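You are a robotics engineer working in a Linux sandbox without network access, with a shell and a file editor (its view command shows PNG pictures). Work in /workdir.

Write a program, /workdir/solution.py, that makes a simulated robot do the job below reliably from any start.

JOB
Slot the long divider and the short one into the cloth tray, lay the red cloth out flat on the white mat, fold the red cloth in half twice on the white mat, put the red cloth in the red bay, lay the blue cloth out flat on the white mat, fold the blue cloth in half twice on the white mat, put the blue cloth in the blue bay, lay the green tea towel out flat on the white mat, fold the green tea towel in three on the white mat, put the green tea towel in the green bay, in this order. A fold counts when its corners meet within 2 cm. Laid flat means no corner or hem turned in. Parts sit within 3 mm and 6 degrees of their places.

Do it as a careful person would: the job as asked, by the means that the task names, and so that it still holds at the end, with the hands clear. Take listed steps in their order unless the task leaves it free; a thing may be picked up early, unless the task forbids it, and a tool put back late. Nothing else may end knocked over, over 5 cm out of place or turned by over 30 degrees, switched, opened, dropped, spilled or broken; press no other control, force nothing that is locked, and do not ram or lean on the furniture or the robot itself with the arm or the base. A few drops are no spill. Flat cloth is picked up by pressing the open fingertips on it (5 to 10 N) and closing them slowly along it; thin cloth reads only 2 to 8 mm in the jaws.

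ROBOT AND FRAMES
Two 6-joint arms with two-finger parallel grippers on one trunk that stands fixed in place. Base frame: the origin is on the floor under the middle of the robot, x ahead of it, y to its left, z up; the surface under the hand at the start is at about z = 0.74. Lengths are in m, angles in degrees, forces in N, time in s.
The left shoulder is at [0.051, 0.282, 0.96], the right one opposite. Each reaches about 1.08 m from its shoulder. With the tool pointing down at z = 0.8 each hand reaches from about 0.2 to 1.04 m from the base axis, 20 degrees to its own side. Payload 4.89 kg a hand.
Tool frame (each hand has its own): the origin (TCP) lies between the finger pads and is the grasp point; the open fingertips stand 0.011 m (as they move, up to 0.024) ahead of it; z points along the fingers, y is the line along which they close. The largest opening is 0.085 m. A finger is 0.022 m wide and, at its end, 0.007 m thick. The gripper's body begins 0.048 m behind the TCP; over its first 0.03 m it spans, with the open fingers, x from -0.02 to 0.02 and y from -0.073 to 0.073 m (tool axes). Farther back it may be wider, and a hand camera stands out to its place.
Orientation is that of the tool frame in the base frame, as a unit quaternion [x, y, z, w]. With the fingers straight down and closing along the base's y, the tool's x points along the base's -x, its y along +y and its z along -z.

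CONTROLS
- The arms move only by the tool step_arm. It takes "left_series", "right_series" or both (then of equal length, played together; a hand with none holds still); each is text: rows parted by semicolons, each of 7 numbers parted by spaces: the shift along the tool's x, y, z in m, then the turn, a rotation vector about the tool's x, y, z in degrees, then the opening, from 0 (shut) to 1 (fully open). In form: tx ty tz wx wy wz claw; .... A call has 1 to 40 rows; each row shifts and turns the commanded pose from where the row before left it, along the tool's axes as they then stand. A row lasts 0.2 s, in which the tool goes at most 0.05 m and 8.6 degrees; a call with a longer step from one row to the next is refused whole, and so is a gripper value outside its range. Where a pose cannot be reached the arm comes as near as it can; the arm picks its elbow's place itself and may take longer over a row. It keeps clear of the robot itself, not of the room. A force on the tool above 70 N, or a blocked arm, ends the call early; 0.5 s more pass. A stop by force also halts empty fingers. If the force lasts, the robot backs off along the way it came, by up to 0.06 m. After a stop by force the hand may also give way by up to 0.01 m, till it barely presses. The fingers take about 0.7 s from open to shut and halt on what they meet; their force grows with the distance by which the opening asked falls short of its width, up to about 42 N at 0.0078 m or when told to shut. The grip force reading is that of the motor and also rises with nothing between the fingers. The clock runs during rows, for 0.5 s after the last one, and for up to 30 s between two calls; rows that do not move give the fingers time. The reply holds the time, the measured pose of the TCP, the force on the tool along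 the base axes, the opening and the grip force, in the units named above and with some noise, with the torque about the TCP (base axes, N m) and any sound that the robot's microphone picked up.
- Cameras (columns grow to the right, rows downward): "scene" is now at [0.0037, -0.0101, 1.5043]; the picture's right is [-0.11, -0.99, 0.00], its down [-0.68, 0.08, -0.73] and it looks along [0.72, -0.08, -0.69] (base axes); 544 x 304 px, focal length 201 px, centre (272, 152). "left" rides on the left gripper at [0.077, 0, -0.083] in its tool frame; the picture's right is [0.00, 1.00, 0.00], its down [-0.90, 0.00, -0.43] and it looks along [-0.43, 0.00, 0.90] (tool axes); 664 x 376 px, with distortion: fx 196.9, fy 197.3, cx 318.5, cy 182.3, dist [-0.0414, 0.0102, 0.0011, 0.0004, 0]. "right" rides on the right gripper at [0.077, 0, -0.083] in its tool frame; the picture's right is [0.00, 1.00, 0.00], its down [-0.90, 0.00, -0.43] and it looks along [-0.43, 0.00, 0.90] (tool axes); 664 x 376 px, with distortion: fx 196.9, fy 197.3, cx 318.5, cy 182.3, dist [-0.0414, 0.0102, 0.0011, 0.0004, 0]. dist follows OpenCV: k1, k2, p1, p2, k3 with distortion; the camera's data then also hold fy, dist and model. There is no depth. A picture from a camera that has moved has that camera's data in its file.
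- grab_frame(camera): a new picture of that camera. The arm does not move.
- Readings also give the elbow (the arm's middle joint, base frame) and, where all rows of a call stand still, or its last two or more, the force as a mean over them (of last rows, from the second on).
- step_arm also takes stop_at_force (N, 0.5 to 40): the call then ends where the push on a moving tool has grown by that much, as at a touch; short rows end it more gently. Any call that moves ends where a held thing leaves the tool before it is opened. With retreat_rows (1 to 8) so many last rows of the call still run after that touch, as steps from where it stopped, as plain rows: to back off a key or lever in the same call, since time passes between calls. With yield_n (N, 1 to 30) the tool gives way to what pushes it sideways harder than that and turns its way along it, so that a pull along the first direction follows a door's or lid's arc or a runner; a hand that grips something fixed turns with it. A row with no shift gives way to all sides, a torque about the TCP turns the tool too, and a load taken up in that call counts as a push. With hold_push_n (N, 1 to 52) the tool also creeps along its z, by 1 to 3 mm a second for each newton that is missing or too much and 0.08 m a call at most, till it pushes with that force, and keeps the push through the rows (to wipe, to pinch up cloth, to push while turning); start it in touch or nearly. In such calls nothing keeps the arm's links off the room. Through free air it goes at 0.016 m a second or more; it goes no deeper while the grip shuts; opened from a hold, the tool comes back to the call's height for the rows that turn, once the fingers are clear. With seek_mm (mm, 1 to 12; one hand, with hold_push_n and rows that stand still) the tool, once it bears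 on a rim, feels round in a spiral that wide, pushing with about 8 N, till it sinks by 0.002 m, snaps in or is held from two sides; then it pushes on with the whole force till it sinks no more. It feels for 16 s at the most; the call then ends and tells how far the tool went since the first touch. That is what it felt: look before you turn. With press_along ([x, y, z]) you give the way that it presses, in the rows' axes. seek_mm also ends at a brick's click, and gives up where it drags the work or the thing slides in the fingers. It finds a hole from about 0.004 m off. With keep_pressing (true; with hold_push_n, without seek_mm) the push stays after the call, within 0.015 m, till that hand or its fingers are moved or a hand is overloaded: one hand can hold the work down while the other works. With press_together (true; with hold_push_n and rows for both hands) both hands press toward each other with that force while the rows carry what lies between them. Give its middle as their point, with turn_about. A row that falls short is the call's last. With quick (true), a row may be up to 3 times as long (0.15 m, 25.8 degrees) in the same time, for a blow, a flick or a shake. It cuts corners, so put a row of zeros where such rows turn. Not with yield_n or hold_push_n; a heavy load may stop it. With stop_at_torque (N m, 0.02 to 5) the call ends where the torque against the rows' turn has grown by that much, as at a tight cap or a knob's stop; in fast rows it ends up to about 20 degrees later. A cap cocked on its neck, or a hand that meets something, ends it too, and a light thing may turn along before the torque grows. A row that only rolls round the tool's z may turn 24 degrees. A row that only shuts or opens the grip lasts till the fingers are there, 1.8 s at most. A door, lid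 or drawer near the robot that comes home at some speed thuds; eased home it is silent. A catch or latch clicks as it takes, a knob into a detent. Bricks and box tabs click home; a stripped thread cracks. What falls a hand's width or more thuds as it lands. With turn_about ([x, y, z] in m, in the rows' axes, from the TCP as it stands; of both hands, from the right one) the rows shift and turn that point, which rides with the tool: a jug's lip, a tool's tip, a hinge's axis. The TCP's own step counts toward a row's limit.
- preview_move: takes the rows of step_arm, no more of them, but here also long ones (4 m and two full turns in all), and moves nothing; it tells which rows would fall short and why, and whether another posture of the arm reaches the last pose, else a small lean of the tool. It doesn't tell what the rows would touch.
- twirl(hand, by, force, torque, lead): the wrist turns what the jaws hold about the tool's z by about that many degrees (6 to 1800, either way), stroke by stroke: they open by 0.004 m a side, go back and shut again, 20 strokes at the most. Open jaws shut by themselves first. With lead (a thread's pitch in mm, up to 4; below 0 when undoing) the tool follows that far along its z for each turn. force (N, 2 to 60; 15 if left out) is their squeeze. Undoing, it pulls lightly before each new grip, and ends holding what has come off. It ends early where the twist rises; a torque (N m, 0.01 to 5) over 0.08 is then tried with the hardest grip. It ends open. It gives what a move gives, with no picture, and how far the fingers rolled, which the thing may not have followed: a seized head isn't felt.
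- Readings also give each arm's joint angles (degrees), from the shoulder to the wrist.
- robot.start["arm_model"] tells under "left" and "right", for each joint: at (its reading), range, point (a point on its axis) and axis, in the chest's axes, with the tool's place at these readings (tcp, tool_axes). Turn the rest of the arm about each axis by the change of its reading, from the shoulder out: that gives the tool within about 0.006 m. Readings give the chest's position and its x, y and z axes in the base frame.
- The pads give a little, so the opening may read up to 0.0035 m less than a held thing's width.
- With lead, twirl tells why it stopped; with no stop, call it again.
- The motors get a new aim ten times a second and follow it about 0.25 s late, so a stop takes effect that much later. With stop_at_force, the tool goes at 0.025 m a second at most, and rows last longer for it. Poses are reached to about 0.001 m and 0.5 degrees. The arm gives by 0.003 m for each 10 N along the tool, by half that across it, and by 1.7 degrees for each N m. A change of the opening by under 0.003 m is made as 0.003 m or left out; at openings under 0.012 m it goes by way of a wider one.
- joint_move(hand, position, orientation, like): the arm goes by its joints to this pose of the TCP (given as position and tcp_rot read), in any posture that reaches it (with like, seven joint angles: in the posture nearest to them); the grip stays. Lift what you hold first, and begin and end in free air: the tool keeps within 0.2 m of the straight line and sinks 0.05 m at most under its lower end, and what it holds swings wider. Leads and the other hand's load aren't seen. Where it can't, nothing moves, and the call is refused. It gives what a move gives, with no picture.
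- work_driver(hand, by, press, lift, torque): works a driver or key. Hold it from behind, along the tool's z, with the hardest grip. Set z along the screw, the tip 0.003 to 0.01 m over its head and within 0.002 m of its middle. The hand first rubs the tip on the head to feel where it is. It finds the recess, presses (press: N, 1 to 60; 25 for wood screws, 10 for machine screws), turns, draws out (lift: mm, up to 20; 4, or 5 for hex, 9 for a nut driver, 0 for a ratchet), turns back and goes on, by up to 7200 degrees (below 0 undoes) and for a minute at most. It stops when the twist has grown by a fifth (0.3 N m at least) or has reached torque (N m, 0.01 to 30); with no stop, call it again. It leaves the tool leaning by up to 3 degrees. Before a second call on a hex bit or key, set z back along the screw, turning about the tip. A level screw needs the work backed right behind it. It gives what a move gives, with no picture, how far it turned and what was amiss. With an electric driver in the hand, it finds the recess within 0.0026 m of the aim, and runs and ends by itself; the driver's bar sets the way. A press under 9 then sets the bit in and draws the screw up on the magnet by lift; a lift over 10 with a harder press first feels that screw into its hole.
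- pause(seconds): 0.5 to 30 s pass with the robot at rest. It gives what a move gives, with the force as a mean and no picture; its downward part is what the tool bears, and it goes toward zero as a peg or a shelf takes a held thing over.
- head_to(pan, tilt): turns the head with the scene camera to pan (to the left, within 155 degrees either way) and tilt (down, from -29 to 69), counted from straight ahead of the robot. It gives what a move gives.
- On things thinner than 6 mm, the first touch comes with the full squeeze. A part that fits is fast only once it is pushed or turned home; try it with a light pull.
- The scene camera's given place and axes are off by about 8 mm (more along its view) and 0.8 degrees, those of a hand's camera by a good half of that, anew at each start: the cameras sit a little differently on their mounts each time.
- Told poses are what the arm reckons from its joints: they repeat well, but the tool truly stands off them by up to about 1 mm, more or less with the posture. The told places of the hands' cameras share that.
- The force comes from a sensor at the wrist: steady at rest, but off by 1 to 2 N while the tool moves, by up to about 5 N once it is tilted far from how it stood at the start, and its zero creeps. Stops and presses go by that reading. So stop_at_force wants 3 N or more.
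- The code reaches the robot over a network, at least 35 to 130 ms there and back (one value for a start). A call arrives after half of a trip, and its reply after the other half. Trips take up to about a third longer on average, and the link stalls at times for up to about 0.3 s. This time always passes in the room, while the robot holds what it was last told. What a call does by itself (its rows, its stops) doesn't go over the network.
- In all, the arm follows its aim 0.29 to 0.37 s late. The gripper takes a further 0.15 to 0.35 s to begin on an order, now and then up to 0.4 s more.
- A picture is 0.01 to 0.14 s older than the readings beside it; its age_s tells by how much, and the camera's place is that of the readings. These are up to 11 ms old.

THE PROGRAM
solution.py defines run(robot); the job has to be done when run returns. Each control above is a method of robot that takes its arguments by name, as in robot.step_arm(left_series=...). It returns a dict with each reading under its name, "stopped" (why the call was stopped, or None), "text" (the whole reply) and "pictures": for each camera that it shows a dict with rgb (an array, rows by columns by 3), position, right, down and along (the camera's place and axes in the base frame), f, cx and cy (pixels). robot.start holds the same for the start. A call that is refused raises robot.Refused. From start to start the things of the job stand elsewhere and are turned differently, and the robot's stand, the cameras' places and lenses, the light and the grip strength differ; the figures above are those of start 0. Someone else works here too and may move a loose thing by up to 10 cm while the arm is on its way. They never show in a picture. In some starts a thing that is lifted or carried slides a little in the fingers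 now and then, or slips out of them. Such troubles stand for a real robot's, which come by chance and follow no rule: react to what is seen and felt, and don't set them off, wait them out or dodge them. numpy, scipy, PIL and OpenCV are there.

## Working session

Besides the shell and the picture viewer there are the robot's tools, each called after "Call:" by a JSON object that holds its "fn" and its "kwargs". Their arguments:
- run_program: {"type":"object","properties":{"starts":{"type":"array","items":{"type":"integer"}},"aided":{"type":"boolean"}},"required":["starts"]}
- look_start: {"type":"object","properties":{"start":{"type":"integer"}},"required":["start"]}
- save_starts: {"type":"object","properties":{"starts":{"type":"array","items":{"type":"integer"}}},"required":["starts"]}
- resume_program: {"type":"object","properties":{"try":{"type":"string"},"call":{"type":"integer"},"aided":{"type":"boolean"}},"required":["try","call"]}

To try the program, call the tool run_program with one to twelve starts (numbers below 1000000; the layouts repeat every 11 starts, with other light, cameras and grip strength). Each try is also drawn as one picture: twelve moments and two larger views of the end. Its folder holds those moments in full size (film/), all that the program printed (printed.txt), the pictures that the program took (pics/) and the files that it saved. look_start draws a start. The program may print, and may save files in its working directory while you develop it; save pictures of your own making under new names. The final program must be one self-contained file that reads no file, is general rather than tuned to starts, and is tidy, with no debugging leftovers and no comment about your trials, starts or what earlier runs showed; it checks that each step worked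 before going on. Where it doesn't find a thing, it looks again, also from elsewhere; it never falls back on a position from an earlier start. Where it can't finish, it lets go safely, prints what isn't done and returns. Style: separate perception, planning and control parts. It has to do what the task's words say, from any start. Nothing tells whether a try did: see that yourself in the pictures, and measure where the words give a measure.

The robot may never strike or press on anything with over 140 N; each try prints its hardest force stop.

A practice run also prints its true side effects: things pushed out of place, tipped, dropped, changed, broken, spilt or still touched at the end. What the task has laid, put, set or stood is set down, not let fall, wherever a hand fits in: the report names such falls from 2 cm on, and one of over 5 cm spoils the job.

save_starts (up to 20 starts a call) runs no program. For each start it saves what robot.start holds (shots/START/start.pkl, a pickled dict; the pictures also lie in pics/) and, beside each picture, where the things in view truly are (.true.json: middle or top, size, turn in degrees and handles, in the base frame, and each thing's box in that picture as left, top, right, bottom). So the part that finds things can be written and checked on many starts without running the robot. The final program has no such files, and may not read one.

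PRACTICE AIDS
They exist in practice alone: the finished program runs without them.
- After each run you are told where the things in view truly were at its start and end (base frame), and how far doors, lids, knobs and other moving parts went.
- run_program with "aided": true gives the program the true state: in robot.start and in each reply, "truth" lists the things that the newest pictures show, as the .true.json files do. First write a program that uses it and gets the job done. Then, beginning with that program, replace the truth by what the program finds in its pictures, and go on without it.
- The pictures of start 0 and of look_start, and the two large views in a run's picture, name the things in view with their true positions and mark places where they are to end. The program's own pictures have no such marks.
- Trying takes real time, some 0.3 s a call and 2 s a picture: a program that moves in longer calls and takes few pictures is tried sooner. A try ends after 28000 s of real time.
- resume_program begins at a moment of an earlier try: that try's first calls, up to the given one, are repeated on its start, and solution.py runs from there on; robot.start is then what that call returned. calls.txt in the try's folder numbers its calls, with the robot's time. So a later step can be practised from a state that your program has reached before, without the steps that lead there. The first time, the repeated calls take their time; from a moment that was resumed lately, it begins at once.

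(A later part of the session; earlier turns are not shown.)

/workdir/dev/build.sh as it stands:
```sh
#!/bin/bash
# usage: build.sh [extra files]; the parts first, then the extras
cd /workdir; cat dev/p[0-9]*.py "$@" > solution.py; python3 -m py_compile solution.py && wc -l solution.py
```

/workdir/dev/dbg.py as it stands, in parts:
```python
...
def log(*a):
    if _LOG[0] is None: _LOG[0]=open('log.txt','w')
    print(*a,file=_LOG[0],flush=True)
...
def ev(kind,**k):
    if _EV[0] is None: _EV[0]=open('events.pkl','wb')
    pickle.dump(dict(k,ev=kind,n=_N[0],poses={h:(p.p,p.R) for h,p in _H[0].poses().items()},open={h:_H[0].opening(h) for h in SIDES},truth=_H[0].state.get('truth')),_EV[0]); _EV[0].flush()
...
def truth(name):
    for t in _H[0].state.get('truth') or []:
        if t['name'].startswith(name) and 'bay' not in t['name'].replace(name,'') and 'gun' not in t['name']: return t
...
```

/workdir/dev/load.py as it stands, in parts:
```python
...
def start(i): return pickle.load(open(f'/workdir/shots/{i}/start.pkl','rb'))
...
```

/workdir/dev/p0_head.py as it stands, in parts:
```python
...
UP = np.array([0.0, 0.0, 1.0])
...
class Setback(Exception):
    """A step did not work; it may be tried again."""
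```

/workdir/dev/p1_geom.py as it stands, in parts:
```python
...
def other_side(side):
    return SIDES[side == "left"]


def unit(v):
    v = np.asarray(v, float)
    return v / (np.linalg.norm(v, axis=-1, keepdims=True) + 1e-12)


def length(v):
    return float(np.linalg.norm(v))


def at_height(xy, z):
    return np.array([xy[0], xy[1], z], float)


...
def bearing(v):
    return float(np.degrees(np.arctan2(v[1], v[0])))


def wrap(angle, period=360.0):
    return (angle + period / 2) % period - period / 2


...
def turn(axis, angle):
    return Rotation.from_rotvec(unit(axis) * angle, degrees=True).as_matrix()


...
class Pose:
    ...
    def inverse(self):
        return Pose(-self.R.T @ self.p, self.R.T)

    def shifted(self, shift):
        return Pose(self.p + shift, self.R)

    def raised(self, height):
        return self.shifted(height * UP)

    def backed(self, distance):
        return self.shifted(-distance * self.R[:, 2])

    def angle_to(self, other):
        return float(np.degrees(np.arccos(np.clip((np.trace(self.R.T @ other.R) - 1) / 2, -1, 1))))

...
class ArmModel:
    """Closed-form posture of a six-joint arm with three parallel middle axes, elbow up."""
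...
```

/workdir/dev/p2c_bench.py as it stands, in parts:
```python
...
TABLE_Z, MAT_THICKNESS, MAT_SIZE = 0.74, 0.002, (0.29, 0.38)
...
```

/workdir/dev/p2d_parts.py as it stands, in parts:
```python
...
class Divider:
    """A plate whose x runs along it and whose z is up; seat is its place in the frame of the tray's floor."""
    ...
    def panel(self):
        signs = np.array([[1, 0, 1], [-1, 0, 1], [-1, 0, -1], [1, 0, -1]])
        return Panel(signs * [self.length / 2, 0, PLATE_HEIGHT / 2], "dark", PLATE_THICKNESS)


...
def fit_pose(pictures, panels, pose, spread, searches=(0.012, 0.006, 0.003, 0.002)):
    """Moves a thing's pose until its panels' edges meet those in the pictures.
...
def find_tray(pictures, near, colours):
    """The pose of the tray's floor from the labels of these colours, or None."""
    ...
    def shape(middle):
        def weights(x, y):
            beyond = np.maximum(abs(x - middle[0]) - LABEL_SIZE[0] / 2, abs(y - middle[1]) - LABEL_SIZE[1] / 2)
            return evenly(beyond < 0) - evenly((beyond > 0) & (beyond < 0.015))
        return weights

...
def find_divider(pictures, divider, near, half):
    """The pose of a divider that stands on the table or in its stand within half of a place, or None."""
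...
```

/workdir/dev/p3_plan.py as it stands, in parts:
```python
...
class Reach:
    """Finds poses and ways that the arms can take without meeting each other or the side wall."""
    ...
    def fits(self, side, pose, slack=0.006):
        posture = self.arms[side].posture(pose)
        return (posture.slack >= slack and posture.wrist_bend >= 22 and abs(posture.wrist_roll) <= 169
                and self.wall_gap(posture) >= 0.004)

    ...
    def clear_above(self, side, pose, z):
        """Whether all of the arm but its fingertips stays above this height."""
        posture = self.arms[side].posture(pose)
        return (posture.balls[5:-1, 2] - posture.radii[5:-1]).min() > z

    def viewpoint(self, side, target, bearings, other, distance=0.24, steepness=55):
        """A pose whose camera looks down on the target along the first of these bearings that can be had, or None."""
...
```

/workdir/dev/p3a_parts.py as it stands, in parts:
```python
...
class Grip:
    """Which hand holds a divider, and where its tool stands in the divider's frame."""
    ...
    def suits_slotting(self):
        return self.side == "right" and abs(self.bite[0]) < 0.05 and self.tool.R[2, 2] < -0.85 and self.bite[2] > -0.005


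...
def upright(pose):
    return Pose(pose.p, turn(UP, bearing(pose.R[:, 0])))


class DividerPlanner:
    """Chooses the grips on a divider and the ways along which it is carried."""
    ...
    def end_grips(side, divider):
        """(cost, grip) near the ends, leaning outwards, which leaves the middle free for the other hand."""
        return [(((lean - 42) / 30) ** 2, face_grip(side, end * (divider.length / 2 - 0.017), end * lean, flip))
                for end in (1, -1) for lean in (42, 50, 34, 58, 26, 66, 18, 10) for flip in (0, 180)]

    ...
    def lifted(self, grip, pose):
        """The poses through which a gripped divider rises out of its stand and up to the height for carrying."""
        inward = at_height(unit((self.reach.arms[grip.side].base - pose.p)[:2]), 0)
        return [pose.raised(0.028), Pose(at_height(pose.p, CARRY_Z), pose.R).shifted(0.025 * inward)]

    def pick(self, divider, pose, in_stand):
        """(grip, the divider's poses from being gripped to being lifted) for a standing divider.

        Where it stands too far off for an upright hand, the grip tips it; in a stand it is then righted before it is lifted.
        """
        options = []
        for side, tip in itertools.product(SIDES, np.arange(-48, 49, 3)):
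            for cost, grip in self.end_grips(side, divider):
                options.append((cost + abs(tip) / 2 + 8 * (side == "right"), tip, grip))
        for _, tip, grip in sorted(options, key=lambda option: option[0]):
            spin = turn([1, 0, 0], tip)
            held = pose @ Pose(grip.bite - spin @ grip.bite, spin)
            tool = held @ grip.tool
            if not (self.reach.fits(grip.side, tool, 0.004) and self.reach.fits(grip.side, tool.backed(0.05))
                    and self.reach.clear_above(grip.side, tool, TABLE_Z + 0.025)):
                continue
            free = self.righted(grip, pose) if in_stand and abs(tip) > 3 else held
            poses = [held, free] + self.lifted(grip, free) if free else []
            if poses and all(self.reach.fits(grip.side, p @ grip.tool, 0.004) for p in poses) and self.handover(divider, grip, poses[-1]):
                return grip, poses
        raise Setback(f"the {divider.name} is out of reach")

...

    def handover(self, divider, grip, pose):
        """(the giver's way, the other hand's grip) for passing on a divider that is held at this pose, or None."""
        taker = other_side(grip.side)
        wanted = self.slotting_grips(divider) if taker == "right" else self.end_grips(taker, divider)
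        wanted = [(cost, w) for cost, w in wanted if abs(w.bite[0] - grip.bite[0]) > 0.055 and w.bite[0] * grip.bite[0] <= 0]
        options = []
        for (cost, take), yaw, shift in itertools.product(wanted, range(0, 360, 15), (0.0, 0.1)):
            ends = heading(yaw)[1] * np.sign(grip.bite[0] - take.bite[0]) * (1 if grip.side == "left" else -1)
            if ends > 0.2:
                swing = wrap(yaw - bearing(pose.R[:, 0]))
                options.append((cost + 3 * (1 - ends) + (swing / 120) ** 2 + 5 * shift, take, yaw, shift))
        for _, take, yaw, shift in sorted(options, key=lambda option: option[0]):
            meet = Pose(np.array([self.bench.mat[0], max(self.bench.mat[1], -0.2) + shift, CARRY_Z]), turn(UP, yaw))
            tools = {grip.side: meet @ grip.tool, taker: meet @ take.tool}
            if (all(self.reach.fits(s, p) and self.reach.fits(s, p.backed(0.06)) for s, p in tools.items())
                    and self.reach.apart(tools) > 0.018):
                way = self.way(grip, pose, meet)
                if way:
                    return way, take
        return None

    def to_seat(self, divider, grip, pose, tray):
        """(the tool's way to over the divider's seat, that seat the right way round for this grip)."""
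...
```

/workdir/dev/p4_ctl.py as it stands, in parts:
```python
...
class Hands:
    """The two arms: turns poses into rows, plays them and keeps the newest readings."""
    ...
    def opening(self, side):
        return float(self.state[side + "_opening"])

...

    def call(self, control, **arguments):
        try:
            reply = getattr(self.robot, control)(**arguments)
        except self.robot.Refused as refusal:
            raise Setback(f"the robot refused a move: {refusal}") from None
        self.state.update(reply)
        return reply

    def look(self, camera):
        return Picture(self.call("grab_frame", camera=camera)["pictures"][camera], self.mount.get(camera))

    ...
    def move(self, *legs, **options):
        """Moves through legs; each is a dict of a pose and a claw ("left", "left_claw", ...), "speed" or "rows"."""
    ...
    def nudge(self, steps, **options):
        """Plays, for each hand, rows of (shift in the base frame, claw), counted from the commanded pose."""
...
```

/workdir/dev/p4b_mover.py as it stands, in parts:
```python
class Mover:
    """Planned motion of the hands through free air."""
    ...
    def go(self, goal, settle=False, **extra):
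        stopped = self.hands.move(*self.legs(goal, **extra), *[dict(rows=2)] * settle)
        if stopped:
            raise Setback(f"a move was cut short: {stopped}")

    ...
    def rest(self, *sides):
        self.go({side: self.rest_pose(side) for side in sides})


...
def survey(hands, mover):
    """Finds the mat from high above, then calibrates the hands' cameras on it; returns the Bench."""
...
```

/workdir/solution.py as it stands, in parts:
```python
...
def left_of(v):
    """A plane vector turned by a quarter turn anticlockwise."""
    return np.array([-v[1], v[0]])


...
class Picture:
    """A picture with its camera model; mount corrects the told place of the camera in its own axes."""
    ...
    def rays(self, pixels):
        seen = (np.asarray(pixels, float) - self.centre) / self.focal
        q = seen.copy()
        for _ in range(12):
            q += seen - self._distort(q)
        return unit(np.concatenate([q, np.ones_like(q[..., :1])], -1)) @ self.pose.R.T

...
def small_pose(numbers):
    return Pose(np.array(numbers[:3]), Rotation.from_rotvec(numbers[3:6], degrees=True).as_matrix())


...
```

```bash
cd /workdir; python3 - <<'E'
s=open('dev/p3a_parts.py').read()
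a=s.index("    def pick(self"); b=s.index("    def handover(self")
s=s[:a]+'''    def can_lift(self, grip, pose):
        return all(self.reach.fits(grip.side, p @ grip.tool, 0.003) for p in [pose] + self.lifted(grip, pose))

    def tipped(self, grip, pose):
        """The divider's pose in this grip; where it stands too far off for an upright hand, the grip tips it."""
        for tip in sorted(range(-45, 46, 3), key=abs):
            spin = turn([1, 0, 0], tip)
            held = pose @ Pose(grip.bite - spin @ grip.bite, spin)
            tool = held @ grip.tool
            if (self.reach.fits(grip.side, tool.backed(0.05)) and self.can_lift(grip, held)
                    and self.reach.clear_above(grip.side, tool, TABLE_Z + 0.025)):
                return held
        return None

    def righted(self, grip, pose):
        """(cost, pose) to which a divider's stand can be drawn, by little, so that this grip holds the divider upright."""
        inward = at_height(unit((self.reach.arms[grip.side].base - pose.p)[:2]), 0)
        moves = [(max(shift / 0.05, abs(spin) / 30), shift, spin) for shift in np.arange(0, 0.04, 0.004) for spin in range(-24, 25, 3)]
        for cost, shift, spin in sorted(moves):
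            drawn = Pose(pose.p + shift * inward, turn(UP, spin) @ pose.R)
            if self.can_lift(grip, drawn):
                return 40 * cost, drawn
        return np.inf, pose

    def pick(self, divider, pose, in_stand):
        """(grip, the divider's poses from being gripped to being lifted) for a standing divider."""
        options = []
        for cost, grip in (option for side in SIDES for option in self.end_grips(side, divider)):
            held = self.tipped(grip, pose)
            if held:
                tip = held.angle_to(pose)
                extra, free = self.righted(grip, pose) if in_stand and tip > 4 else (0.0, held)
                options.append((cost + extra + tip / 2 + 8 * (grip.side == "right"), grip, [held, free] + self.lifted(grip, free)))
        for cost, grip, poses in sorted(options, key=lambda option: option[0]):
            if cost < np.inf and self.handover(divider, grip, poses[-1]):
                return grip, poses
        raise Setback(f"the {divider.name} is out of reach")

'''+s[b:]
s=s.replace("pose.raised(0.028)","pose.raised(0.022)")
open('dev/p3a_parts.py','w').write(s)
E
python3 /tmp/tq.py | cut -c1-170
cat > dev/p4c_parts.py <<'E'


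class DividerHandler:
    """Finds the dividers, picks them up, passes them to the right hand and slots them into the tray."""

    def __init__(self, hands, mover, bench):
        self.hands, self.mover, self.bench = hands, mover, bench
        self.reach = mover.reach
        self.planner = DividerPlanner(self.reach, bench)
        self.tray = Pose(at_height(bench.mat + turn(UP, bench.yaw)[:2, :2] @ [0.03, -0.37], TABLE_Z), turn(UP, bench.yaw))

    def note(self, tag, *things):
        pass

    def look_at(self, side, target, bearings, **how):
        """A picture of the target from this hand, or none if it has no place to look from."""
        pose = self.reach.viewpoint(side, target, bearings, self.hands.pose(other_side(side)), **how)
        if pose is None:
            return []
        self.mover.go({side: pose}, settle=True, **{side + "_claw": 1.0})
        return [self.hands.look(side)]

    def look_at_face(self, side, pose, askew=0.0, **how):
        facing = wrap(bearing(pose.R[:, 1]), 180)
        return self.look_at(side, pose.p, [facing + askew + k for k in (0, 15, -15, 30, -30, 50, -50)], **how)

    def look_at_tray(self, colours, bearings=(0,)):
        """Updates the tray's pose from the labels of these colours; returns the pictures."""
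        pictures = []
        for yaw, distance in [(yaw, 0.24) for yaw in bearings] + [(25, 0.34), (-25, 0.34)]:
            pictures += self.look_at("right", self.tray.p, [yaw, yaw - 15, yaw + 15], distance=distance, steepness=72)
            tray = len(pictures) >= len(bearings) and find_tray(pictures, self.tray, colours)
            if tray:
                self.tray = tray
                return pictures
        raise Setback("the tray was not found")

    def locate(self, divider):
        """The pose of a standing divider: first from afar, then from close by."""
        self.mover.rest(*SIDES)
        for ahead, aside in ((0.27, 0.25), (0.1, -0.05), (0.27, 0.45)):
            middle = at_height(self.bench.mat + [ahead, aside], TABLE_Z)
            pictures = [p for yaw in (-25, 20) for p in self.look_at("left", middle, [yaw, yaw - 20, yaw - 40], distance=0.4, steepness=62)]
            pose = pictures and find_divider(pictures, divider, middle, 0.25)
            if pose:
                pictures = self.look_at_face("left", pose, 20, steepness=40) + self.look_at_face("left", pose, -20, steepness=70)
                pose = pictures and find_divider(pictures, divider, pose.p, 0.12)
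            if pose:
                return pose
        raise Setback(f"the {divider.name} was not found")

    def check_grip(self, divider, side):
        if not 0.0008 < self.hands.opening(side) < 0.006:
            raise Setback(f"the {side} hand does not hold the {divider.name}")

    def close_on(self, divider, side, tool):
        """Brings the open fingers over a divider's edge, feeling their way, and shuts them."""
        hands, claw = self.hands, {side + "_claw": 0.34}
        self.mover.go({side: tool.backed(0.07)}, **claw)
        hands.move({side: tool.backed(0.032)}, dict(rows=2))
        if hands.move({side: tool.backed(-0.002)}, stop_at_force=5):
            hands.move({side: tool.backed(0.07)})
            raise Setback(f"the fingers met something on their way to the {divider.name}")
        hands.move({side: tool, side + "_claw": 0.12, "rows": 5}, {side + "_claw": 0.0})
        self.check_grip(divider, side)

    def carry(self, divider, grip, tools, speed=0.14):
        stopped = self.hands.move(*[{grip.side: tool, "speed": speed} for tool in tools], dict(rows=2))
        self.check_grip(divider, grip.side)
        if stopped:
            raise Setback(f"carrying the {divider.name} was cut short: {stopped}")

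    def held_pose(self, grip):
        return self.hands.pose(grip.side) @ grip.tool.inverse()

    def measure(self, divider, grip):
        """The grip as the other hand's camera sees it."""
        pose, pictures = self.held_pose(grip), []
        for askew in (0, 25, -25):
            pictures += self.look_at_face(other_side(grip.side), pose, askew)
            self.check_grip(divider, grip.side)
            seen, agree = fit_pose(pictures, [divider.panel], pose, [0.01, 0.0005, 0.01, 0.2, 6, 0.2], (0.025, 0.012, 0.006, 0.003, 0.002))
            self.note("measured", divider, seen, agree)
            if np.fmax(agree[1], agree[3]) > 0.5 and agree[2] > 0.6:
                shift = pose.inverse() @ seen
                slipped = Pose(shift.p * [1, 0, 1], turn([0, 1, 0], np.degrees(np.arctan2(shift.R[0, 2], shift.R[2, 2]))))
                return Grip(grip.side, slipped.inverse() @ grip.tool)
        raise Setback(f"the {divider.name} is not to be seen in the hand")

    def pick(self, divider):
        pose = self.locate(divider)
        self.note("located", divider, pose)
        grip, poses = self.planner.pick(divider, pose, in_stand=pose.p[2] > TABLE_Z + PLATE_HEIGHT / 2 + STAND_FLOOR / 2)
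        if grip.side == "right":
            self.mover.rest("left")
        self.close_on(divider, grip.side, poses[0] @ grip.tool)
        self.note("gripped", divider, poses[0])
        self.carry(divider, grip, [pose @ grip.tool for pose in poses[1:3]], speed=0.04)
        self.carry(divider, grip, [poses[3] @ grip.tool])
        return grip

    def hand_over(self, divider, grip):
        """Passes the divider to the other hand; returns that hand's grip."""
        self.mover.rest(other_side(grip.side))
        for _ in range(3):
            plan = self.planner.handover(divider, grip, self.held_pose(grip))
            if plan is None:
                raise Setback(f"the {divider.name} cannot be passed on")
            way, take = plan
            self.carry(divider, grip, way)
            expected, grip = self.held_pose(grip), self.measure(divider, grip)
            if length(expected.p - self.held_pose(grip).p) < 0.012:
                break
        self.close_on(divider, take.side, self.held_pose(grip) @ take.tool)
        self.hands.move({grip.side + "_claw": 0.4}, {grip.side: self.hands.pose(grip.side).backed(0.07)})
        return take

    def insert(self, divider, grip):
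        """Lowers the divider into its slots, trying beside its aim where it meets the rim, and presses it home."""
        hands, side = self.hands, grip.side
        way, seat = self.planner.to_seat(divider, grip, self.held_pose(grip), self.tray)
        self.carry(divider, grip, way + [seat.raised(0.04) @ grip.tool])
        along = 0.0
        for aside in (0.0, 0.0, 0.002, -0.002, 0.0, 0.002, -0.002):
            aim = seat.shifted(seat.R @ [along, aside, 0])
            self.carry(divider, grip, [aim.raised(0.037) @ grip.tool], speed=0.05)
            self.carry(divider, grip, [aim.raised(0.036) @ grip.tool], speed=0.05)
            self.note("over", divider, self.held_pose(grip))
            force, torque = hands.force(side), hands.torque(side)
            hands.move({side: aim.raised(-0.004) @ grip.tool, "speed": 0.015}, stop_at_force=8)
            left = self.held_pose(grip).p[2] - seat.p[2]
            lever = -(hands.torque(side) - torque) @ seat.R[:, 1] / max((hands.force(side) - force)[2], 1.0)
            self.note("down", divider, self.held_pose(grip), left, lever, hands.force(side) - force)
            if left < 0.022:
                break
            along -= 0.002 * np.sign(lever)
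        else:
            raise Setback(f"the {divider.name} does not find its slots")
        hands.nudge({side: [(-0.001 * UP, 0.0)] * int(left * 1000 + 8)}, stop_at_force=15)
        self.note("pressed", divider, self.held_pose(grip), hands.force(side) - force)
        hands.move({side + "_claw": 0.3}, {side: hands.pose(side).raised(0.08)})

    def seated(self, divider):
        """Whether the divider is seen to sit in its slots."""
        pictures = self.look_at_tray(list(BAYS), (-35, 40))
        seat = self.tray @ divider.seat
        pose, agree = fit_pose(pictures, [divider.panel], seat, [0.003, 0.005, 0.005, 1, 2, 2], (0.008, 0.004, 0.002))
        self.note("seated", divider, pose, agree, (seat.inverse() @ pose).p, pose.angle_to(seat))
        return agree[0] > 0.6 and np.linalg.norm((pose @ divider.panel.corners - seat @ divider.panel.corners)[:2], axis=1).max() < 0.003

    def slot(self, divider):
        grip = self.pick(divider)
        self.look_at_tray(list(BAYS), (0, 80, -80) if divider.length > 0.2 else (0, 40, -35)) if grip.side == "left" else None
        for _ in range(4):
            if not grip.suits_slotting():
                grip = self.hand_over(divider, grip)
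        grip = self.measure(divider, grip)
        self.mover.rest("left")
        self.insert(divider, grip)
        return self.seated(divider)
E
python3 - <<'E'
s=open('/workdir/dev/p4_ctl.py').read()
s=s.replace('''    def call(self''','''    def torque(self, side):
        return np.array(self.state[side + "_ft_torque"], float)

    def call(self''')
open('/workdir/dev/p4_ctl.py','w').write(s)
s=open('/workdir/dev/p4c_parts.py').read()
s=s.replace('''        grip = self.pick(divider)
        self.look_at_tray(list(BAYS), (0, 80, -80) if divider.length > 0.2 else (0, 40, -35)) if grip.side == "left" else None
''','''        self.look_at_tray(list(BAYS), (0, 80, -80))
        grip = self.pick(divider)
''')
open('/workdir/dev/p4c_parts.py','w').write(s)
E
cat > dev/x11.py <<'E'
LONG=Divider('long divider',0.314,Pose(np.array([0.004,0,0.025]),turn(UP,90))); SHORT=Divider('short divider',0.158,Pose(np.array([-0.0773,0,0.025]),np.eye(3)))
def dnote(self,tag,D,pose,*rest):
    t=truth(D.name); ev(tag,divider=D.name,pose=(pose.p,pose.R)); st=truth('divider stand'); tr=truth('cloth tray')
    err='' if t is None else f"err {(pose.R.T@(pose.p-t['centre'])*1000).round(1)} yaw {wrap(bearing(pose.R[:,0])-t['yaw'],180):.1f} pitch {np.degrees(pose.R[2,0]):.1f} true {t['centre']} {t['yaw']} {t.get('tilt')}"
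    log('    *',tag,D.name,pose.p,err,*rest,'| stand',st and (st['centre'],st['yaw'],st['tilt']),'tray',tr and (tr['centre'],tr['yaw']),self.tray.p,round(bearing(self.tray.R[:,0]),2))
DividerHandler.note=dnote
def run(robot):
    try:
        H=Hands(robot); _H[0]=H; st=robot.start
        reach=Reach({h:ArmModel(st['arm_model'][h],np.array(st['chest position'])) for h in SIDES}); M=Mover(H,reach)
        b=survey(H,M); log('  survey',b,truth('white mat'))
        P=DividerHandler(H,M,b)
        for D in (LONG,SHORT): log('   result',D.name,P.slot(D))
        M.rest(*SIDES); H.look('scene')
    except Exception: log(traceback.format_exc()); H.look('left'); H.look('right'); H.look('scene')
    log('real',time.time()-_T0)
E
dev/build.sh dev/dbg.py dev/x11.py
```

```text
[0. 0. 0.] 0 0 long  right tip 0 lean -42 end -0.140 cam down | meet [ 0.74 -0.08] 90 n7 take 0.140 lean 42 gap 0.269 view [ 0.702 -0.08   1.008] | meet [ 0.74 -0.08] 90 
[0. 0. 0.] 0 0 short left tip 0 lean -42 end -0.062 cam down | meet [ 0.74 -0.08] -90 n6 take 0.000 lean -0 gap 0.037 view [ 0.702 -0.08   1.008] seat 180 n7 toolyaw -0 0
[0. 0. 0.] 0 1 long  left tip 0 lean -42 end -0.140 cam down | meet [ 0.74 -0.13] -90 n6 take 0.024 lean -0 gap 0.091 view [ 0.702 -0.13   1.008] seat 90 n13 toolyaw 90 0
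[0. 0. 0.] 0 1 short left tip 0 lean -42 end -0.062 cam down | meet [ 0.74 -0.13] -90 n6 take 0.000 lean -0 gap 0.037 view [ 0.702 -0.13   1.008] seat 180 n7 toolyaw -0 0
[0. 0. 0.] 0 2 long  left tip 0 lean -42 end -0.140 cam down | meet [ 0.74 -0.18] -90 n6 take 0.024 lean -0 gap 0.091 view [ 0.702 -0.18   1.008] seat -90 n7 toolyaw -90 
[0. 0. 0.] 0 2 short left tip 0 lean -42 end -0.062 cam down | meet [ 0.74 -0.18] -90 n6 take 0.000 lean -0 gap 0.037 view [ 0.702 -0.18   1.008] seat 180 n7 toolyaw -0 0
[0. 0. 0.] 0 3 long  left tip 0 lean -42 end -0.140 cam down | meet [ 0.74 -0.08] -90 n7 take 0.024 lean -0 gap 0.091 view [ 0.702 -0.08   1.008] seat 90 n13 toolyaw 90 0
[0. 0. 0.] 0 3 short left tip 0 lean -42 end -0.062 cam down | meet [ 0.74 -0.08] -90 n6 take 0.000 lean -0 gap 0.037 view [ 0.702 -0.08   1.008] seat 180 n7 toolyaw -0 0
[ 0.001 -0.     0.   ] 3 4 long  left tip 3 lean -18 end -0.140 cam down | meet [ 0.74 -0.03] -90 n7 take 0.024 lean -0 gap 0.052 view [ 0.702 -0.03   1.008] seat 90 n13 
[-0.035  0.008  0.   ] 21 4 short left tip 39 lean 34 end 0.062 cam down | meet [ 0.74 -0.03] 105 n9 take 0.000 lean -0 gap 0.034 view [ 0.703 -0.04   1.008] seat 0 n7 to
[0. 0. 0.] 3 5 long  left tip 6 lean -42 end -0.140 cam down | meet [ 0.74 -0.08] -90 n6 take 0.024 lean -0 gap 0.091 view [ 0.702 -0.08   1.008] seat 90 n13 toolyaw 90 0
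[0. 0. 0.] 0 5 short left tip 0 lean -42 end -0.062 cam down | meet [ 0.74 -0.08] -90 n6 take 0.000 lean -0 gap 0.037 view [ 0.702 -0.08   1.008] seat 180 n7 toolyaw -0 0
[ 0.003 -0.     0.   ] 15 6 long  right tip 15 lean -42 end -0.140 cam down | meet [ 0.74 -0.2 ] 90 n5 take 0.140 lean 42 gap 0.269 view [ 0.702 -0.2    1.008] | meet [ 0
[ 0.001 -0.     0.   ] 3 6 short left tip 3 lean -42 end -0.062 cam down | meet [ 0.74 -0.2 ] -90 n5 take 0.000 lean -0 gap 0.037 view [ 0.702 -0.2    1.008] seat 180 n8 
[ 0.007 -0.001  0.002] 36 7 long  left tip 36 lean 10 end 0.140 cam up | meet [ 0.74 -0.08] 90 n8 take -0.024 lean -0 gap 0.038 view [ 0.702 -0.08   1.008] seat -90 n13 t
[0. 0. 0.] 0 7 short left tip 0 lean -42 end -0.062 cam down | meet [ 0.74 -0.08] -90 n6 take 0.000 lean -0 gap 0.037 view [ 0.702 -0.08   1.008] seat 180 n7 toolyaw -0 0
[0.007 0.    0.002] 33 8 long  left tip 33 lean -18 end -0.140 cam down | meet [ 0.74 -0.03] -90 n8 take 0.024 lean -0 gap 0.052 view [ 0.702 -0.03   1.008] seat 90 n13 t
[0. 0. 0.] 0 8 short left tip 0 lean -42 end -0.062 cam down | meet [ 0.74 -0.03] -90 n6 take 0.000 lean -0 gap 0.037 view [ 0.702 -0.03   1.008] seat 180 n7 toolyaw -0 0
[0. 0. 0.] 0 9 long  left tip 0 lean -42 end -0.140 cam down | meet [ 0.74 -0.2 ] -90 n5 take 0.024 lean -0 gap 0.091 view [ 0.702 -0.2    1.008] seat -90 n10 toolyaw -90
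[0. 0. 0.] 0 9 short left tip 0 lean -42 end -0.062 cam down | meet [ 0.74 -0.2 ] -90 n4 take 0.000 lean -0 gap 0.037 view [ 0.702 -0.2    1.008] seat 180 n10 toolyaw -0 
[ 0.007 -0.002  0.002] 36 10 long  left tip 36 lean 10 end 0.140 cam up | meet [ 0.74 -0.08] 165 n9 take -0.024 lean -0 gap 0.025 view [ 0.73  -0.117  1.008] seat -90 n18
[0. 0. 0.] 0 10 short left tip 0 lean -42 end -0.062 cam down | meet [ 0.74 -0.08] -90 n6 take 0.000 lean -0 gap 0.037 view [ 0.702 -0.08   1.008] seat 180 n7 toolyaw -0 
1739 solution.py
```

```bash
cd /workdir; cat > dev/fake2.py <<'E'
# kinematic stand-in with a ray-cast picture: python3 dev/fake2.py START [flat]
import sys,os,pickle,glob,json,types,numpy as np,cv2
m=types.ModuleType('sol'); sys.modules['sol']=m
os.makedirs('/tmp/fk',exist_ok=True); os.chdir('/tmp/fk')
exec(compile(open('/workdir/solution.py').read(),'/workdir/solution.py','exec'),m.__dict__)
globals().update({k:getattr(m,k) for k in 'Pose Rotation turn UP Picture at_height bearing length BAYS'.split()})
class Fake:
    class Refused(Exception): pass
    def __init__(s,i):
        s.start=pickle.load(open(f'/workdir/shots/{i}/start.pkl','rb')); s.st={k:v for k,v in s.start.items() if k!='pictures'}; s.T={}
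        for f in glob.glob(f'/workdir/shots/{i}/pics/*.true.json'):
            d=json.load(open(f)); d=d if isinstance(d,list) else d.get('things',d)
            for t in d: s.T[t['name']]=t
        s.mat=np.array(s.T['white mat']['top']); s.plates={n:Pose(np.array(s.T[n]['centre']),turn(UP,s.T[n]['yaw'])) for n in ('long divider','short divider')}; s.held={}
        s.mount={}; s.rays={}
        for h in ('left','right'):
            d=s.start['pictures'][h]; p=Picture(d); s.mount[h]=s.pose(h).inverse()@p.told
            v,u=np.indices(d['rgb'].shape[:2]); s.rays[h]=p.rays(np.dstack([u,v]))@p.pose.R
        s.st.update(stopped=None,text=''); s.up(); s.start['truth']=s.st['truth']
        s.cloths=getattr(m,'FAKE_CLOTHS',lambda s:[])
    def pose(s,h): return Pose(np.array(s.st[h+'_position']),Rotation.from_quat(s.st[h+'_tcp_rot']).as_matrix())
    def up(s):
        for n,p in s.plates.items(): s.T[n].update(centre=p.p.round(4).tolist(),yaw=bearing(p.R[:,0]))
        s.st['truth']=list(s.T.values())
    def step_arm(s,**k):
        for h in ('left','right'):
            if h+'_series' not in k: continue
            P=s.pose(h); rows=k[h+'_series'].split(';'); assert len(rows)<=40; q=3 if k.get('quick') else 1
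            for r in rows:
                v=np.array(r.split(),float); assert np.linalg.norm(v[:3])<=0.05*q and np.linalg.norm(v[3:6])<=8.6*q,v
                P=P@m.small_pose(v)
                if v[6]>0.05: s.held.pop(h,None)
                elif h not in s.held:
                    for n,p in s.plates.items():
                        b=p.inverse()@(P@[0,0,0.012])
                        if abs(b[1])<0.012 and abs(b[2])<0.03 and abs(b[0])<s.T[n]['size'][0]/2:
                            y=P.R[:,1]*np.sign(P.R[:,1]@p.R[:,1]); R=Rotation.align_vectors([y],[p.R[:,1]])[0].as_matrix()@p.R
                            s.held[h]=(n,P.inverse()@Pose(P@[0,0,0.012]-R@(b*[1,0,1]),R))
                if h in s.held:
                    n,g=s.held[h]
                    if (P@g).p[2]<0.769 and n=='x': break
                    s.plates[n]=P@g
            s.st.update({h+'_position':P.p.round(4).tolist(),h+'_tcp_rot':Rotation.from_matrix(P.R).as_quat().tolist(),h+'_opening':max(0.002,round(v[6]*0.085,4)),h+'_force':[0,0,round(max(0,0.7665-P.p[2])*3300,1)]})
        s.st['clock']=round(s.st['clock']+0.2*len(rows)+0.5,1); s.up()
        return dict(s.st)
    def pause(s,**k): return dict(s.st)
    head_to=pause
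    def grab_frame(s,camera):
        d=dict(s.start['pictures'][camera])
        if camera!='scene':
            C=s.pose(camera)@s.mount[camera]; r=s.rays[camera]@C.R.T; im=np.zeros(r.shape,np.float32)+(190,182,160)
            def on(z): return (C.p+r*((z-C.p[2])/np.minimum(r[...,2:],-1e-3)))[...,:2]
            im[(abs(on(0.742)-s.mat[:2])<(0.145,0.19)).all(-1)]=205
            t=on(0.744)-s.mat[:2]-[0.03,-0.37]; im[(abs(t)<0.16).all(-1)]=(125,130,135)
            for c,col in (('red',(200,60,60)),('blue',(50,100,190)),('green',(60,160,90))): im[(abs(t-BAYS[c])<(0.02,0.055)).all(-1)]=col
            for col,poly in s.cloths(s):
                t=on(0.745); im[np.all([(t-a)@m.left_of(b-a)>0 for a,b in zip(poly,np.roll(poly,-1,0))],axis=0)]={'red':(170,50,50),'blue':(40,70,150),'green':(50,130,70)}[col]
            for n,p in s.plates.items():
                o=p.inverse()@C.p; e=r@p.R+1e-12; h=np.array([s.T[n]['size'][0]/2,0.0015,0.025]); a,b=(-h-o)/e,(h-o)/e
                im[(np.minimum(a,b).max(-1)<np.maximum(a,b).min(-1))&(np.maximum(a,b).min(-1)>0)]=50
            d.update(rgb=cv2.GaussianBlur(im,(0,0),0.7).astype(np.uint8),position=C.p,right=C.R[:,0],down=C.R[:,1],along=C.R[:,2])
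        return dict(pictures={camera:d},truth=s.st['truth'],text='')
m.run(Fake(int(sys.argv[1])))
E
for s in 0 4 9; do python3 dev/fake2.py $s; grep -v '^\[' /tmp/fk/log.txt | cut -c1-230; tail -2 /tmp/fk/log.txt | cut -c1-100; done
```

```text
  survey Bench(mat=array([ 0.74, -0.08]), yaw=np.float64(0.003478146277599303), mat_size=array([0.29, 0.38]), mat_z=np.float64(0.7421214305387054), edge_x=np.float64(0.5720124373532457)) {'name': 'white mat', 'top': [0.74, -0.08, 
    * located long divider [1.071 0.129 0.765] err [ 0.1 -0.4 -0.4] yaw -0.0 pitch -0.0 true [1.071, 0.129, 0.765] 49.99999999995 0 | stand ([0.958, 0.21, 0.751], -85.0, 0) tray ([0.77, -0.45, 0.757], -90.0) [ 0.77  -0.45   0.744]
    * gripped long divider [1.071 0.129 0.765] err [ 0.   0.  -0.4] yaw -0.0 pitch -0.0 true [1.0713, 0.1288, 0.765] 49.98358246295212 0 | stand ([0.958, 0.21, 0.751], -85.0, 0) tray ([0.77, -0.45, 0.757], -90.0) [ 0.77  -0.45   0
    * measured long divider [ 0.74  -0.08   0.865] err [-0.1 -0.3 -0.1] yaw -0.0 pitch -0.0 true [0.74, -0.0801, 0.8654] 90.0000070805367 0 [1. 1. 1. 1.] | stand ([0.958, 0.21, 0.751], -85.0, 0) tray ([0.77, -0.45, 0.757], -90.0) 
    * measured long divider [ 0.74  -0.08   0.865] err [-0.  -0.2 -0.5] yaw -0.0 pitch -0.0 true [0.74, -0.0799, 0.8651] 89.99999251441186 0 [1. 1. 1. 1.] | stand ([0.958, 0.21, 0.751], -85.0, 0) tray ([0.77, -0.45, 0.757], -90.0)
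    * measured long divider [ 0.741 -0.08   0.865] err [ 0.3 -0.8 -0.5] yaw -0.1 pitch 0.1 true [0.74, -0.0799, 0.8651] 89.99998780077965 0 [1. 1. 1. 1.] | stand ([0.958, 0.21, 0.751], -85.0, 0) tray ([0.77, -0.45, 0.757], -90.0) 
    * over long divider [ 0.774 -0.45   0.805] err [ 0.3 -0.  -0.5] yaw 0.0 pitch 0.0 true [0.7739, -0.4494, 0.8055] -90.0359170798306 0 | stand ([0.958, 0.21, 0.751], -85.0, 0) tray ([0.77, -0.45, 0.757], -90.0) [ 0.77  -0.45   0
    * down long divider [ 0.774 -0.45   0.765] err [ 0.3 -0.  -0.5] yaw 0.0 pitch 0.0 true [0.7739, -0.4494, 0.7655] -90.03591707983058 0 -0.003951444997907894 0.0 [0. 0. 0.] | stand ([0.958, 0.21, 0.751], -85.0, 0) tray ([0.77, -
    * pressed long divider [ 0.774 -0.45   0.761] err [ 0.2 -0.  -0.6] yaw 0.0 pitch 0.0 true [0.7739, -0.4495, 0.7616] -90.03591707983057 0 [0. 0. 0.] | stand ([0.958, 0.21, 0.751], -85.0, 0) tray ([0.77, -0.45, 0.757], -90.0) [ 
    * seated long divider [ 0.774 -0.449  0.761] err [ 0.2 -0.2 -0.7] yaw -0.0 pitch -0.1 true [0.7739, -0.4495, 0.7616] -90.03591707983057 0 [1. 1. 1. 1.] [ 0.    -0.    -0.008] 0.14438684906821428 | stand ([0.958, 0.21, 0.751], 
   result long divider False
    * located short divider [0.936 0.209 0.771] err [ 0.  -0.2 -0.3] yaw -0.0 pitch -0.0 true [0.936, 0.209, 0.771] -84.99999999991499 0 | stand ([0.958, 0.21, 0.751], -85.0, 0) tray ([0.77, -0.45, 0.757], -90.0) [ 0.77  -0.45   0
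    * gripped short divider [0.936 0.209 0.771] err [ 0.  -0.  -0.3] yaw -0.0 pitch -0.0 true [0.9362, 0.209, 0.771] -85.00284146528892 0 | stand ([0.958, 0.21, 0.751], -85.0, 0) tray ([0.77, -0.45, 0.757], -90.0) [ 0.77  -0.45   
    * measured short divider [ 0.741 -0.08   0.864] err [ 0.3 -1.1 -1.7] yaw 0.0 pitch -0.0 true [0.74, -0.08, 0.8653] -89.99999835209036 0 [1. 1. 1. 1.] | stand ([0.958, 0.21, 0.751], -85.0, 0) tray ([0.77, -0.45, 0.757], -90.0) 
    * measured short divider [ 0.741 -0.081  0.864] err [-1.3 -1.2 -0.9] yaw -0.1 pitch -0.3 true [0.74, -0.08, 0.8653] -89.99999978265691 0 [1. 1. 1. 1.] | stand ([0.958, 0.21, 0.751], -85.0, 0) tray ([0.77, -0.45, 0.757], -90.0)
    * over short divider [ 0.693 -0.45   0.805] err [-1.4 -0.  -0.9] yaw 0.0 pitch -0.0 true [0.6913, -0.4497, 0.8059] -0.04767623368585726 0 | stand ([0.958, 0.21, 0.751], -85.0, 0) tray ([0.77, -0.45, 0.757], -90.0) [ 0.77  -0.4
    * down short divider [ 0.693 -0.45   0.765] err [-1.4 -0.  -0.9] yaw 0.0 pitch -0.0 true [0.6913, -0.4497, 0.7659] -0.04767623368585726 0 -0.003982079569108787 0.0 [0. 0. 0.] | stand ([0.958, 0.21, 0.751], -85.0, 0) tray ([0.7
    * pressed short divider [ 0.693 -0.45   0.761] err [-1.4 -0.  -0.9] yaw 0.0 pitch -0.0 true [0.6913, -0.4497, 0.7619] -0.04767623368585726 0 [0. 0. 0.] | stand ([0.958, 0.21, 0.751], -85.0, 0) tray ([0.77, -0.45, 0.757], -90.0
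    * seated short divider [ 0.692 -0.45   0.762] err [ 0.5  0.  -0.1] yaw 0.0 pitch -0.2 true [0.6913, -0.4497, 0.7619] -0.04767623368585726 0 [0.96 1.   1.   0.  ] [-0.001  0.    -0.007] 0.23636260985758706 | stand ([0.958, 0.21
   result short divider False
real 13.895851373672485
[124] grab_frame scene 0s t=214.8  
real 13.895851373672485
  survey Bench(mat=array([ 0.74, -0.03]), yaw=np.float64(-0.011151867475638294), mat_size=array([0.29, 0.38]), mat_z=np.float64(0.7421763576830498), edge_x=np.float64(0.572003179329897)) {'name': 'white mat', 'top': [0.74, -0.03, 
    * located long divider [0.964 0.29  0.765] err [ 0.  -0.3 -0.3] yaw -0.0 pitch -0.0 true [0.964, 0.29, 0.765] -93.999999999906 0 | stand None tray ([0.77, -0.4, 0.757], -90.0) [ 0.77  -0.4    0.744] -0.04
    * gripped long divider [0.965 0.29  0.765] err [ 0.1  0.  -0.3] yaw -0.0 pitch -0.0 true [0.9649, 0.2899, 0.765] -94.01375086346764 0 | stand None tray ([0.77, -0.4, 0.757], -90.0) [ 0.77  -0.4    0.744] -0.04
    * measured long divider [ 0.74  -0.03   0.865] err [ 0.2 -0.3 -0.4] yaw -0.1 pitch -0.2 true [0.74, -0.03, 0.8653] -90.00003315011476 0 [1. 1. 1. 1.] | stand None tray ([0.77, -0.4, 0.757], -90.0) [ 0.77  -0.4    0.744] -0.04
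    * measured long divider [ 0.741 -0.03   0.865] err [ 0.2 -0.7 -0.5] yaw -0.1 pitch 0.0 true [0.74, -0.03, 0.8653] -90.00003297774755 0 [1. 1. 1. 1.] | stand None tray ([0.77, -0.4, 0.757], -90.0) [ 0.77  -0.4    0.744] -0.04
    * over long divider [ 0.774 -0.4    0.805] err [ 0.2 -0.  -0.4] yaw 0.0 pitch 0.0 true [0.7739, -0.3995, 0.8054] 89.95792841833457 0 | stand None tray ([0.77, -0.4, 0.757], -90.0) [ 0.77  -0.4    0.744] -0.04
    * down long divider [ 0.774 -0.4    0.765] err [ 0.2 -0.  -0.4] yaw 0.0 pitch 0.0 true [0.7739, -0.3995, 0.7654] 89.95792841833457 0 -0.003992407000614984 0.0 [0. 0. 0.] | stand None tray ([0.77, -0.4, 0.757], -90.0) [ 0.77  -
    * pressed long divider [ 0.774 -0.4    0.761] err [ 0.2 -0.  -0.4] yaw 0.0 pitch 0.0 true [0.7739, -0.3995, 0.7614] 89.95792841833457 0 [0. 0. 0.] | stand None tray ([0.77, -0.4, 0.757], -90.0) [ 0.77  -0.4    0.744] -0.04
    * seated long divider [ 0.774 -0.399  0.761] err [ 0.6 -0.2 -0.7] yaw -0.1 pitch -0.4 true [0.7739, -0.3995, 0.7614] 89.95792841833457 0 [1. 1. 1. 1.] [ 0.001 -0.    -0.008] 0.3994560191898302 | stand None tray ([0.77, -0.4, 0
   result long divider False
    * located short divider [1.059 0.19  0.77 ] err [ 0.  -0.6 -0.6] yaw -0.0 pitch -0.0 true [1.058, 0.19, 0.771] -107.999999999892 0 | stand None tray ([0.77, -0.4, 0.757], -90.0) [ 0.77  -0.4    0.744] -0.04
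    * gripped short divider [1.066 0.188 0.773] err [ 0.   0.  -0.5] yaw -0.0 pitch -0.0 true [1.0654, 0.1876, 0.7736] -108.01311766507504 0 | stand None tray ([0.77, -0.4, 0.757], -90.0) [ 0.77  -0.4    0.744] -0.04
    * measured short divider [ 0.741 -0.03   0.864] err [-0.   1.2 -2. ] yaw -0.1 pitch 0.4 true [0.74, -0.0299, 0.8656] 104.99999521124222 0 [1. 1. 1. 1.] | stand None tray ([0.77, -0.4, 0.757], -90.0) [ 0.77  -0.4    0.744] -0.0
    * measured short divider [ 0.742 -0.031  0.864] err [ 1.7  1.3 -1.2] yaw -0.0 pitch 0.1 true [0.74, -0.03, 0.8656] 104.99999596858547 0 [1. 1. 1. 1.] | stand None tray ([0.77, -0.4, 0.757], -90.0) [ 0.77  -0.4    0.744] -0.04
    * over short divider [ 0.693 -0.4    0.805] err [ 1.8 -0.  -1.2] yaw 0.0 pitch -0.0 true [0.6943, -0.3997, 0.8062] -0.03598366798236748 0 | stand None tray ([0.77, -0.4, 0.757], -90.0) [ 0.77  -0.4    0.744] -0.04
    * down short divider [ 0.693 -0.4    0.765] err [ 1.8 -0.  -1.2] yaw 0.0 pitch -0.0 true [0.6943, -0.3997, 0.7662] -0.03598366798236748 0 -0.003956882106306736 0.0 [0. 0. 0.] | stand None tray ([0.77, -0.4, 0.757], -90.0) [ 0.
    * pressed short divider [ 0.693 -0.4    0.761] err [ 1.8 -0.  -1.3] yaw 0.0 pitch -0.0 true [0.6943, -0.3997, 0.7623] -0.03598366798236748 0 [0. 0. 0.] | stand None tray ([0.77, -0.4, 0.757], -90.0) [ 0.77  -0.4    0.744] -0.0
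    * seated short divider [ 0.695 -0.4    0.762] err [0.5 0.  0. ] yaw 0.0 pitch 0.0 true [0.6943, -0.3997, 0.7623] -0.03598366798236748 0 [0.92 1.   1.   0.  ] [ 0.002  0.    -0.007] 0.06295335804620557 | stand None tray ([0.77,
   result short divider False
real 14.52901554107666
[113] grab_frame scene 0s t=181.4  
real 14.52901554107666
  survey Bench(mat=array([ 0.74, -0.38]), yaw=np.float64(-0.004396797956801273), mat_size=array([0.29, 0.38]), mat_z=np.float64(0.7423874282459489), edge_x=np.float64(0.5719724018882617)) {'name': 'white mat', 'top': [0.74, -0.38,
    * located long divider [ 0.978 -0.108  0.771] err [ 0.1 -0.3 -0.5] yaw -0.0 pitch 0.0 true [0.978, -0.108, 0.771] -80.999999999919 0 | stand None tray None [ 0.77  -0.75   0.744] -0.02
    * gripped long divider [ 0.978 -0.108  0.771] err [ 0.2 -0.1 -0.5] yaw 0.0 pitch 0.0 true [0.9782, -0.108, 0.771] -81.01275541466711 0 | stand None tray None [ 0.77  -0.75   0.744] -0.02
    * measured long divider [ 0.741 -0.2    0.865] err [-0.1 -0.5 -0.8] yaw 0.1 pitch 0.1 true [0.74, -0.2001, 0.8655] -90.00001293315216 0 [1. 1. 1. 1.] | stand None tray None [ 0.77  -0.75   0.744] -0.02
    * measured long divider [ 0.74  -0.2    0.866] err [ 0.1 -0.1  0. ] yaw 0.1 pitch -0.0 true [0.74, -0.2001, 0.8655] -90.00001028024377 0 [1. 1. 1. 1.] | stand None tray None [ 0.77  -0.75   0.744] -0.02
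    * over long divider [ 0.774 -0.75   0.805] err [ 0.2 -0.   0. ] yaw 0.0 pitch -0.0 true [0.7739, -0.75, 0.805] -90.02273032122636 0 | stand None tray None [ 0.77  -0.75   0.744] -0.02
    * down long divider [ 0.774 -0.75   0.765] err [ 0.2 -0.   0. ] yaw 0.0 pitch -0.0 true [0.7739, -0.75, 0.765] -90.02273032122636 0 -0.0039694341250835485 0.0 [0. 0. 0.] | stand None tray None [ 0.77  -0.75   0.744] -0.02
    * pressed long divider [ 0.774 -0.75   0.761] err [ 0.2 -0.   0. ] yaw 0.0 pitch -0.0 true [0.7739, -0.75, 0.761] -90.02273032122638 0 [0. 0. 0.] | stand None tray None [ 0.77  -0.75   0.744] -0.02
    * seated long divider [ 0.774 -0.75   0.76 ] err [-0.  -0.2 -0.7] yaw -0.0 pitch 0.0 true [0.7739, -0.75, 0.761] -90.02273032122638 0 [1. 1. 1. 1.] [-0.    -0.    -0.009] 0.07440376445556521 | stand None tray None [ 0.77  -0.7
   result long divider False
    * located short divider [ 0.935 -0.114  0.77 ] err [ 0.1 -0.5 -0.7] yaw -0.0 pitch 0.0 true [0.935, -0.114, 0.771] -80.999999999919 0 | stand None tray None [ 0.77  -0.75   0.744] -0.03
    * gripped short divider [ 0.935 -0.114  0.77 ] err [ 0.1  0.1 -0.7] yaw 0.0 pitch 0.0 true [0.9355, -0.1139, 0.771] -81.00094508271876 0 | stand None tray None [ 0.77  -0.75   0.744] -0.03
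    * measured short divider [ 0.741 -0.2    0.864] err [ 0.3 -0.9 -1.2] yaw 0.1 pitch 0.1 true [0.74, -0.2001, 0.8656] -90.00001499471328 0 [1. 1. 1. 1.] | stand None tray None [ 0.77  -0.75   0.744] -0.03
    * measured short divider [ 0.741 -0.201  0.864] err [-0.9 -1.3 -1.3] yaw -0.0 pitch -0.0 true [0.74, -0.2001, 0.8656] -90.00001857596487 0 [1. 1. 1. 1.] | stand None tray None [ 0.77  -0.75   0.744] -0.03
    * over short divider [ 0.693 -0.75   0.805] err [-0.9 -0.  -1.2] yaw 0.0 pitch -0.0 true [0.6918, -0.7498, 0.8062] -0.033656193428698904 0 | stand None tray None [ 0.77  -0.75   0.744] -0.03
    * down short divider [ 0.693 -0.75   0.765] err [-0.8 -0.  -1.2] yaw 0.0 pitch -0.0 true [0.6919, -0.7498, 0.7663] -0.033656193428698904 0 -0.0039311764025350415 0.0 [0. 0. 0.] | stand None tray None [ 0.77  -0.75   0.744] -0.
    * pressed short divider [ 0.693 -0.75   0.761] err [-0.9 -0.  -1.2] yaw 0.0 pitch -0.0 true [0.6918, -0.7498, 0.7623] -0.033656193428698904 0 [0. 0. 0.] | stand None tray None [ 0.77  -0.75   0.744] -0.03
    * seated short divider [ 0.692 -0.75   0.762] err [0.6 0.  0. ] yaw 0.0 pitch 0.1 true [0.6918, -0.7498, 0.7623] -0.033656193428698904 0 [0.96 1.   1.   0.  ] [-0.    -0.    -0.007] 0.1080550625370432 | stand None tray None [ 
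   result short divider False
real 13.60422682762146
[114] grab_frame scene 0s t=198.1  
real 13.60422682762146
```

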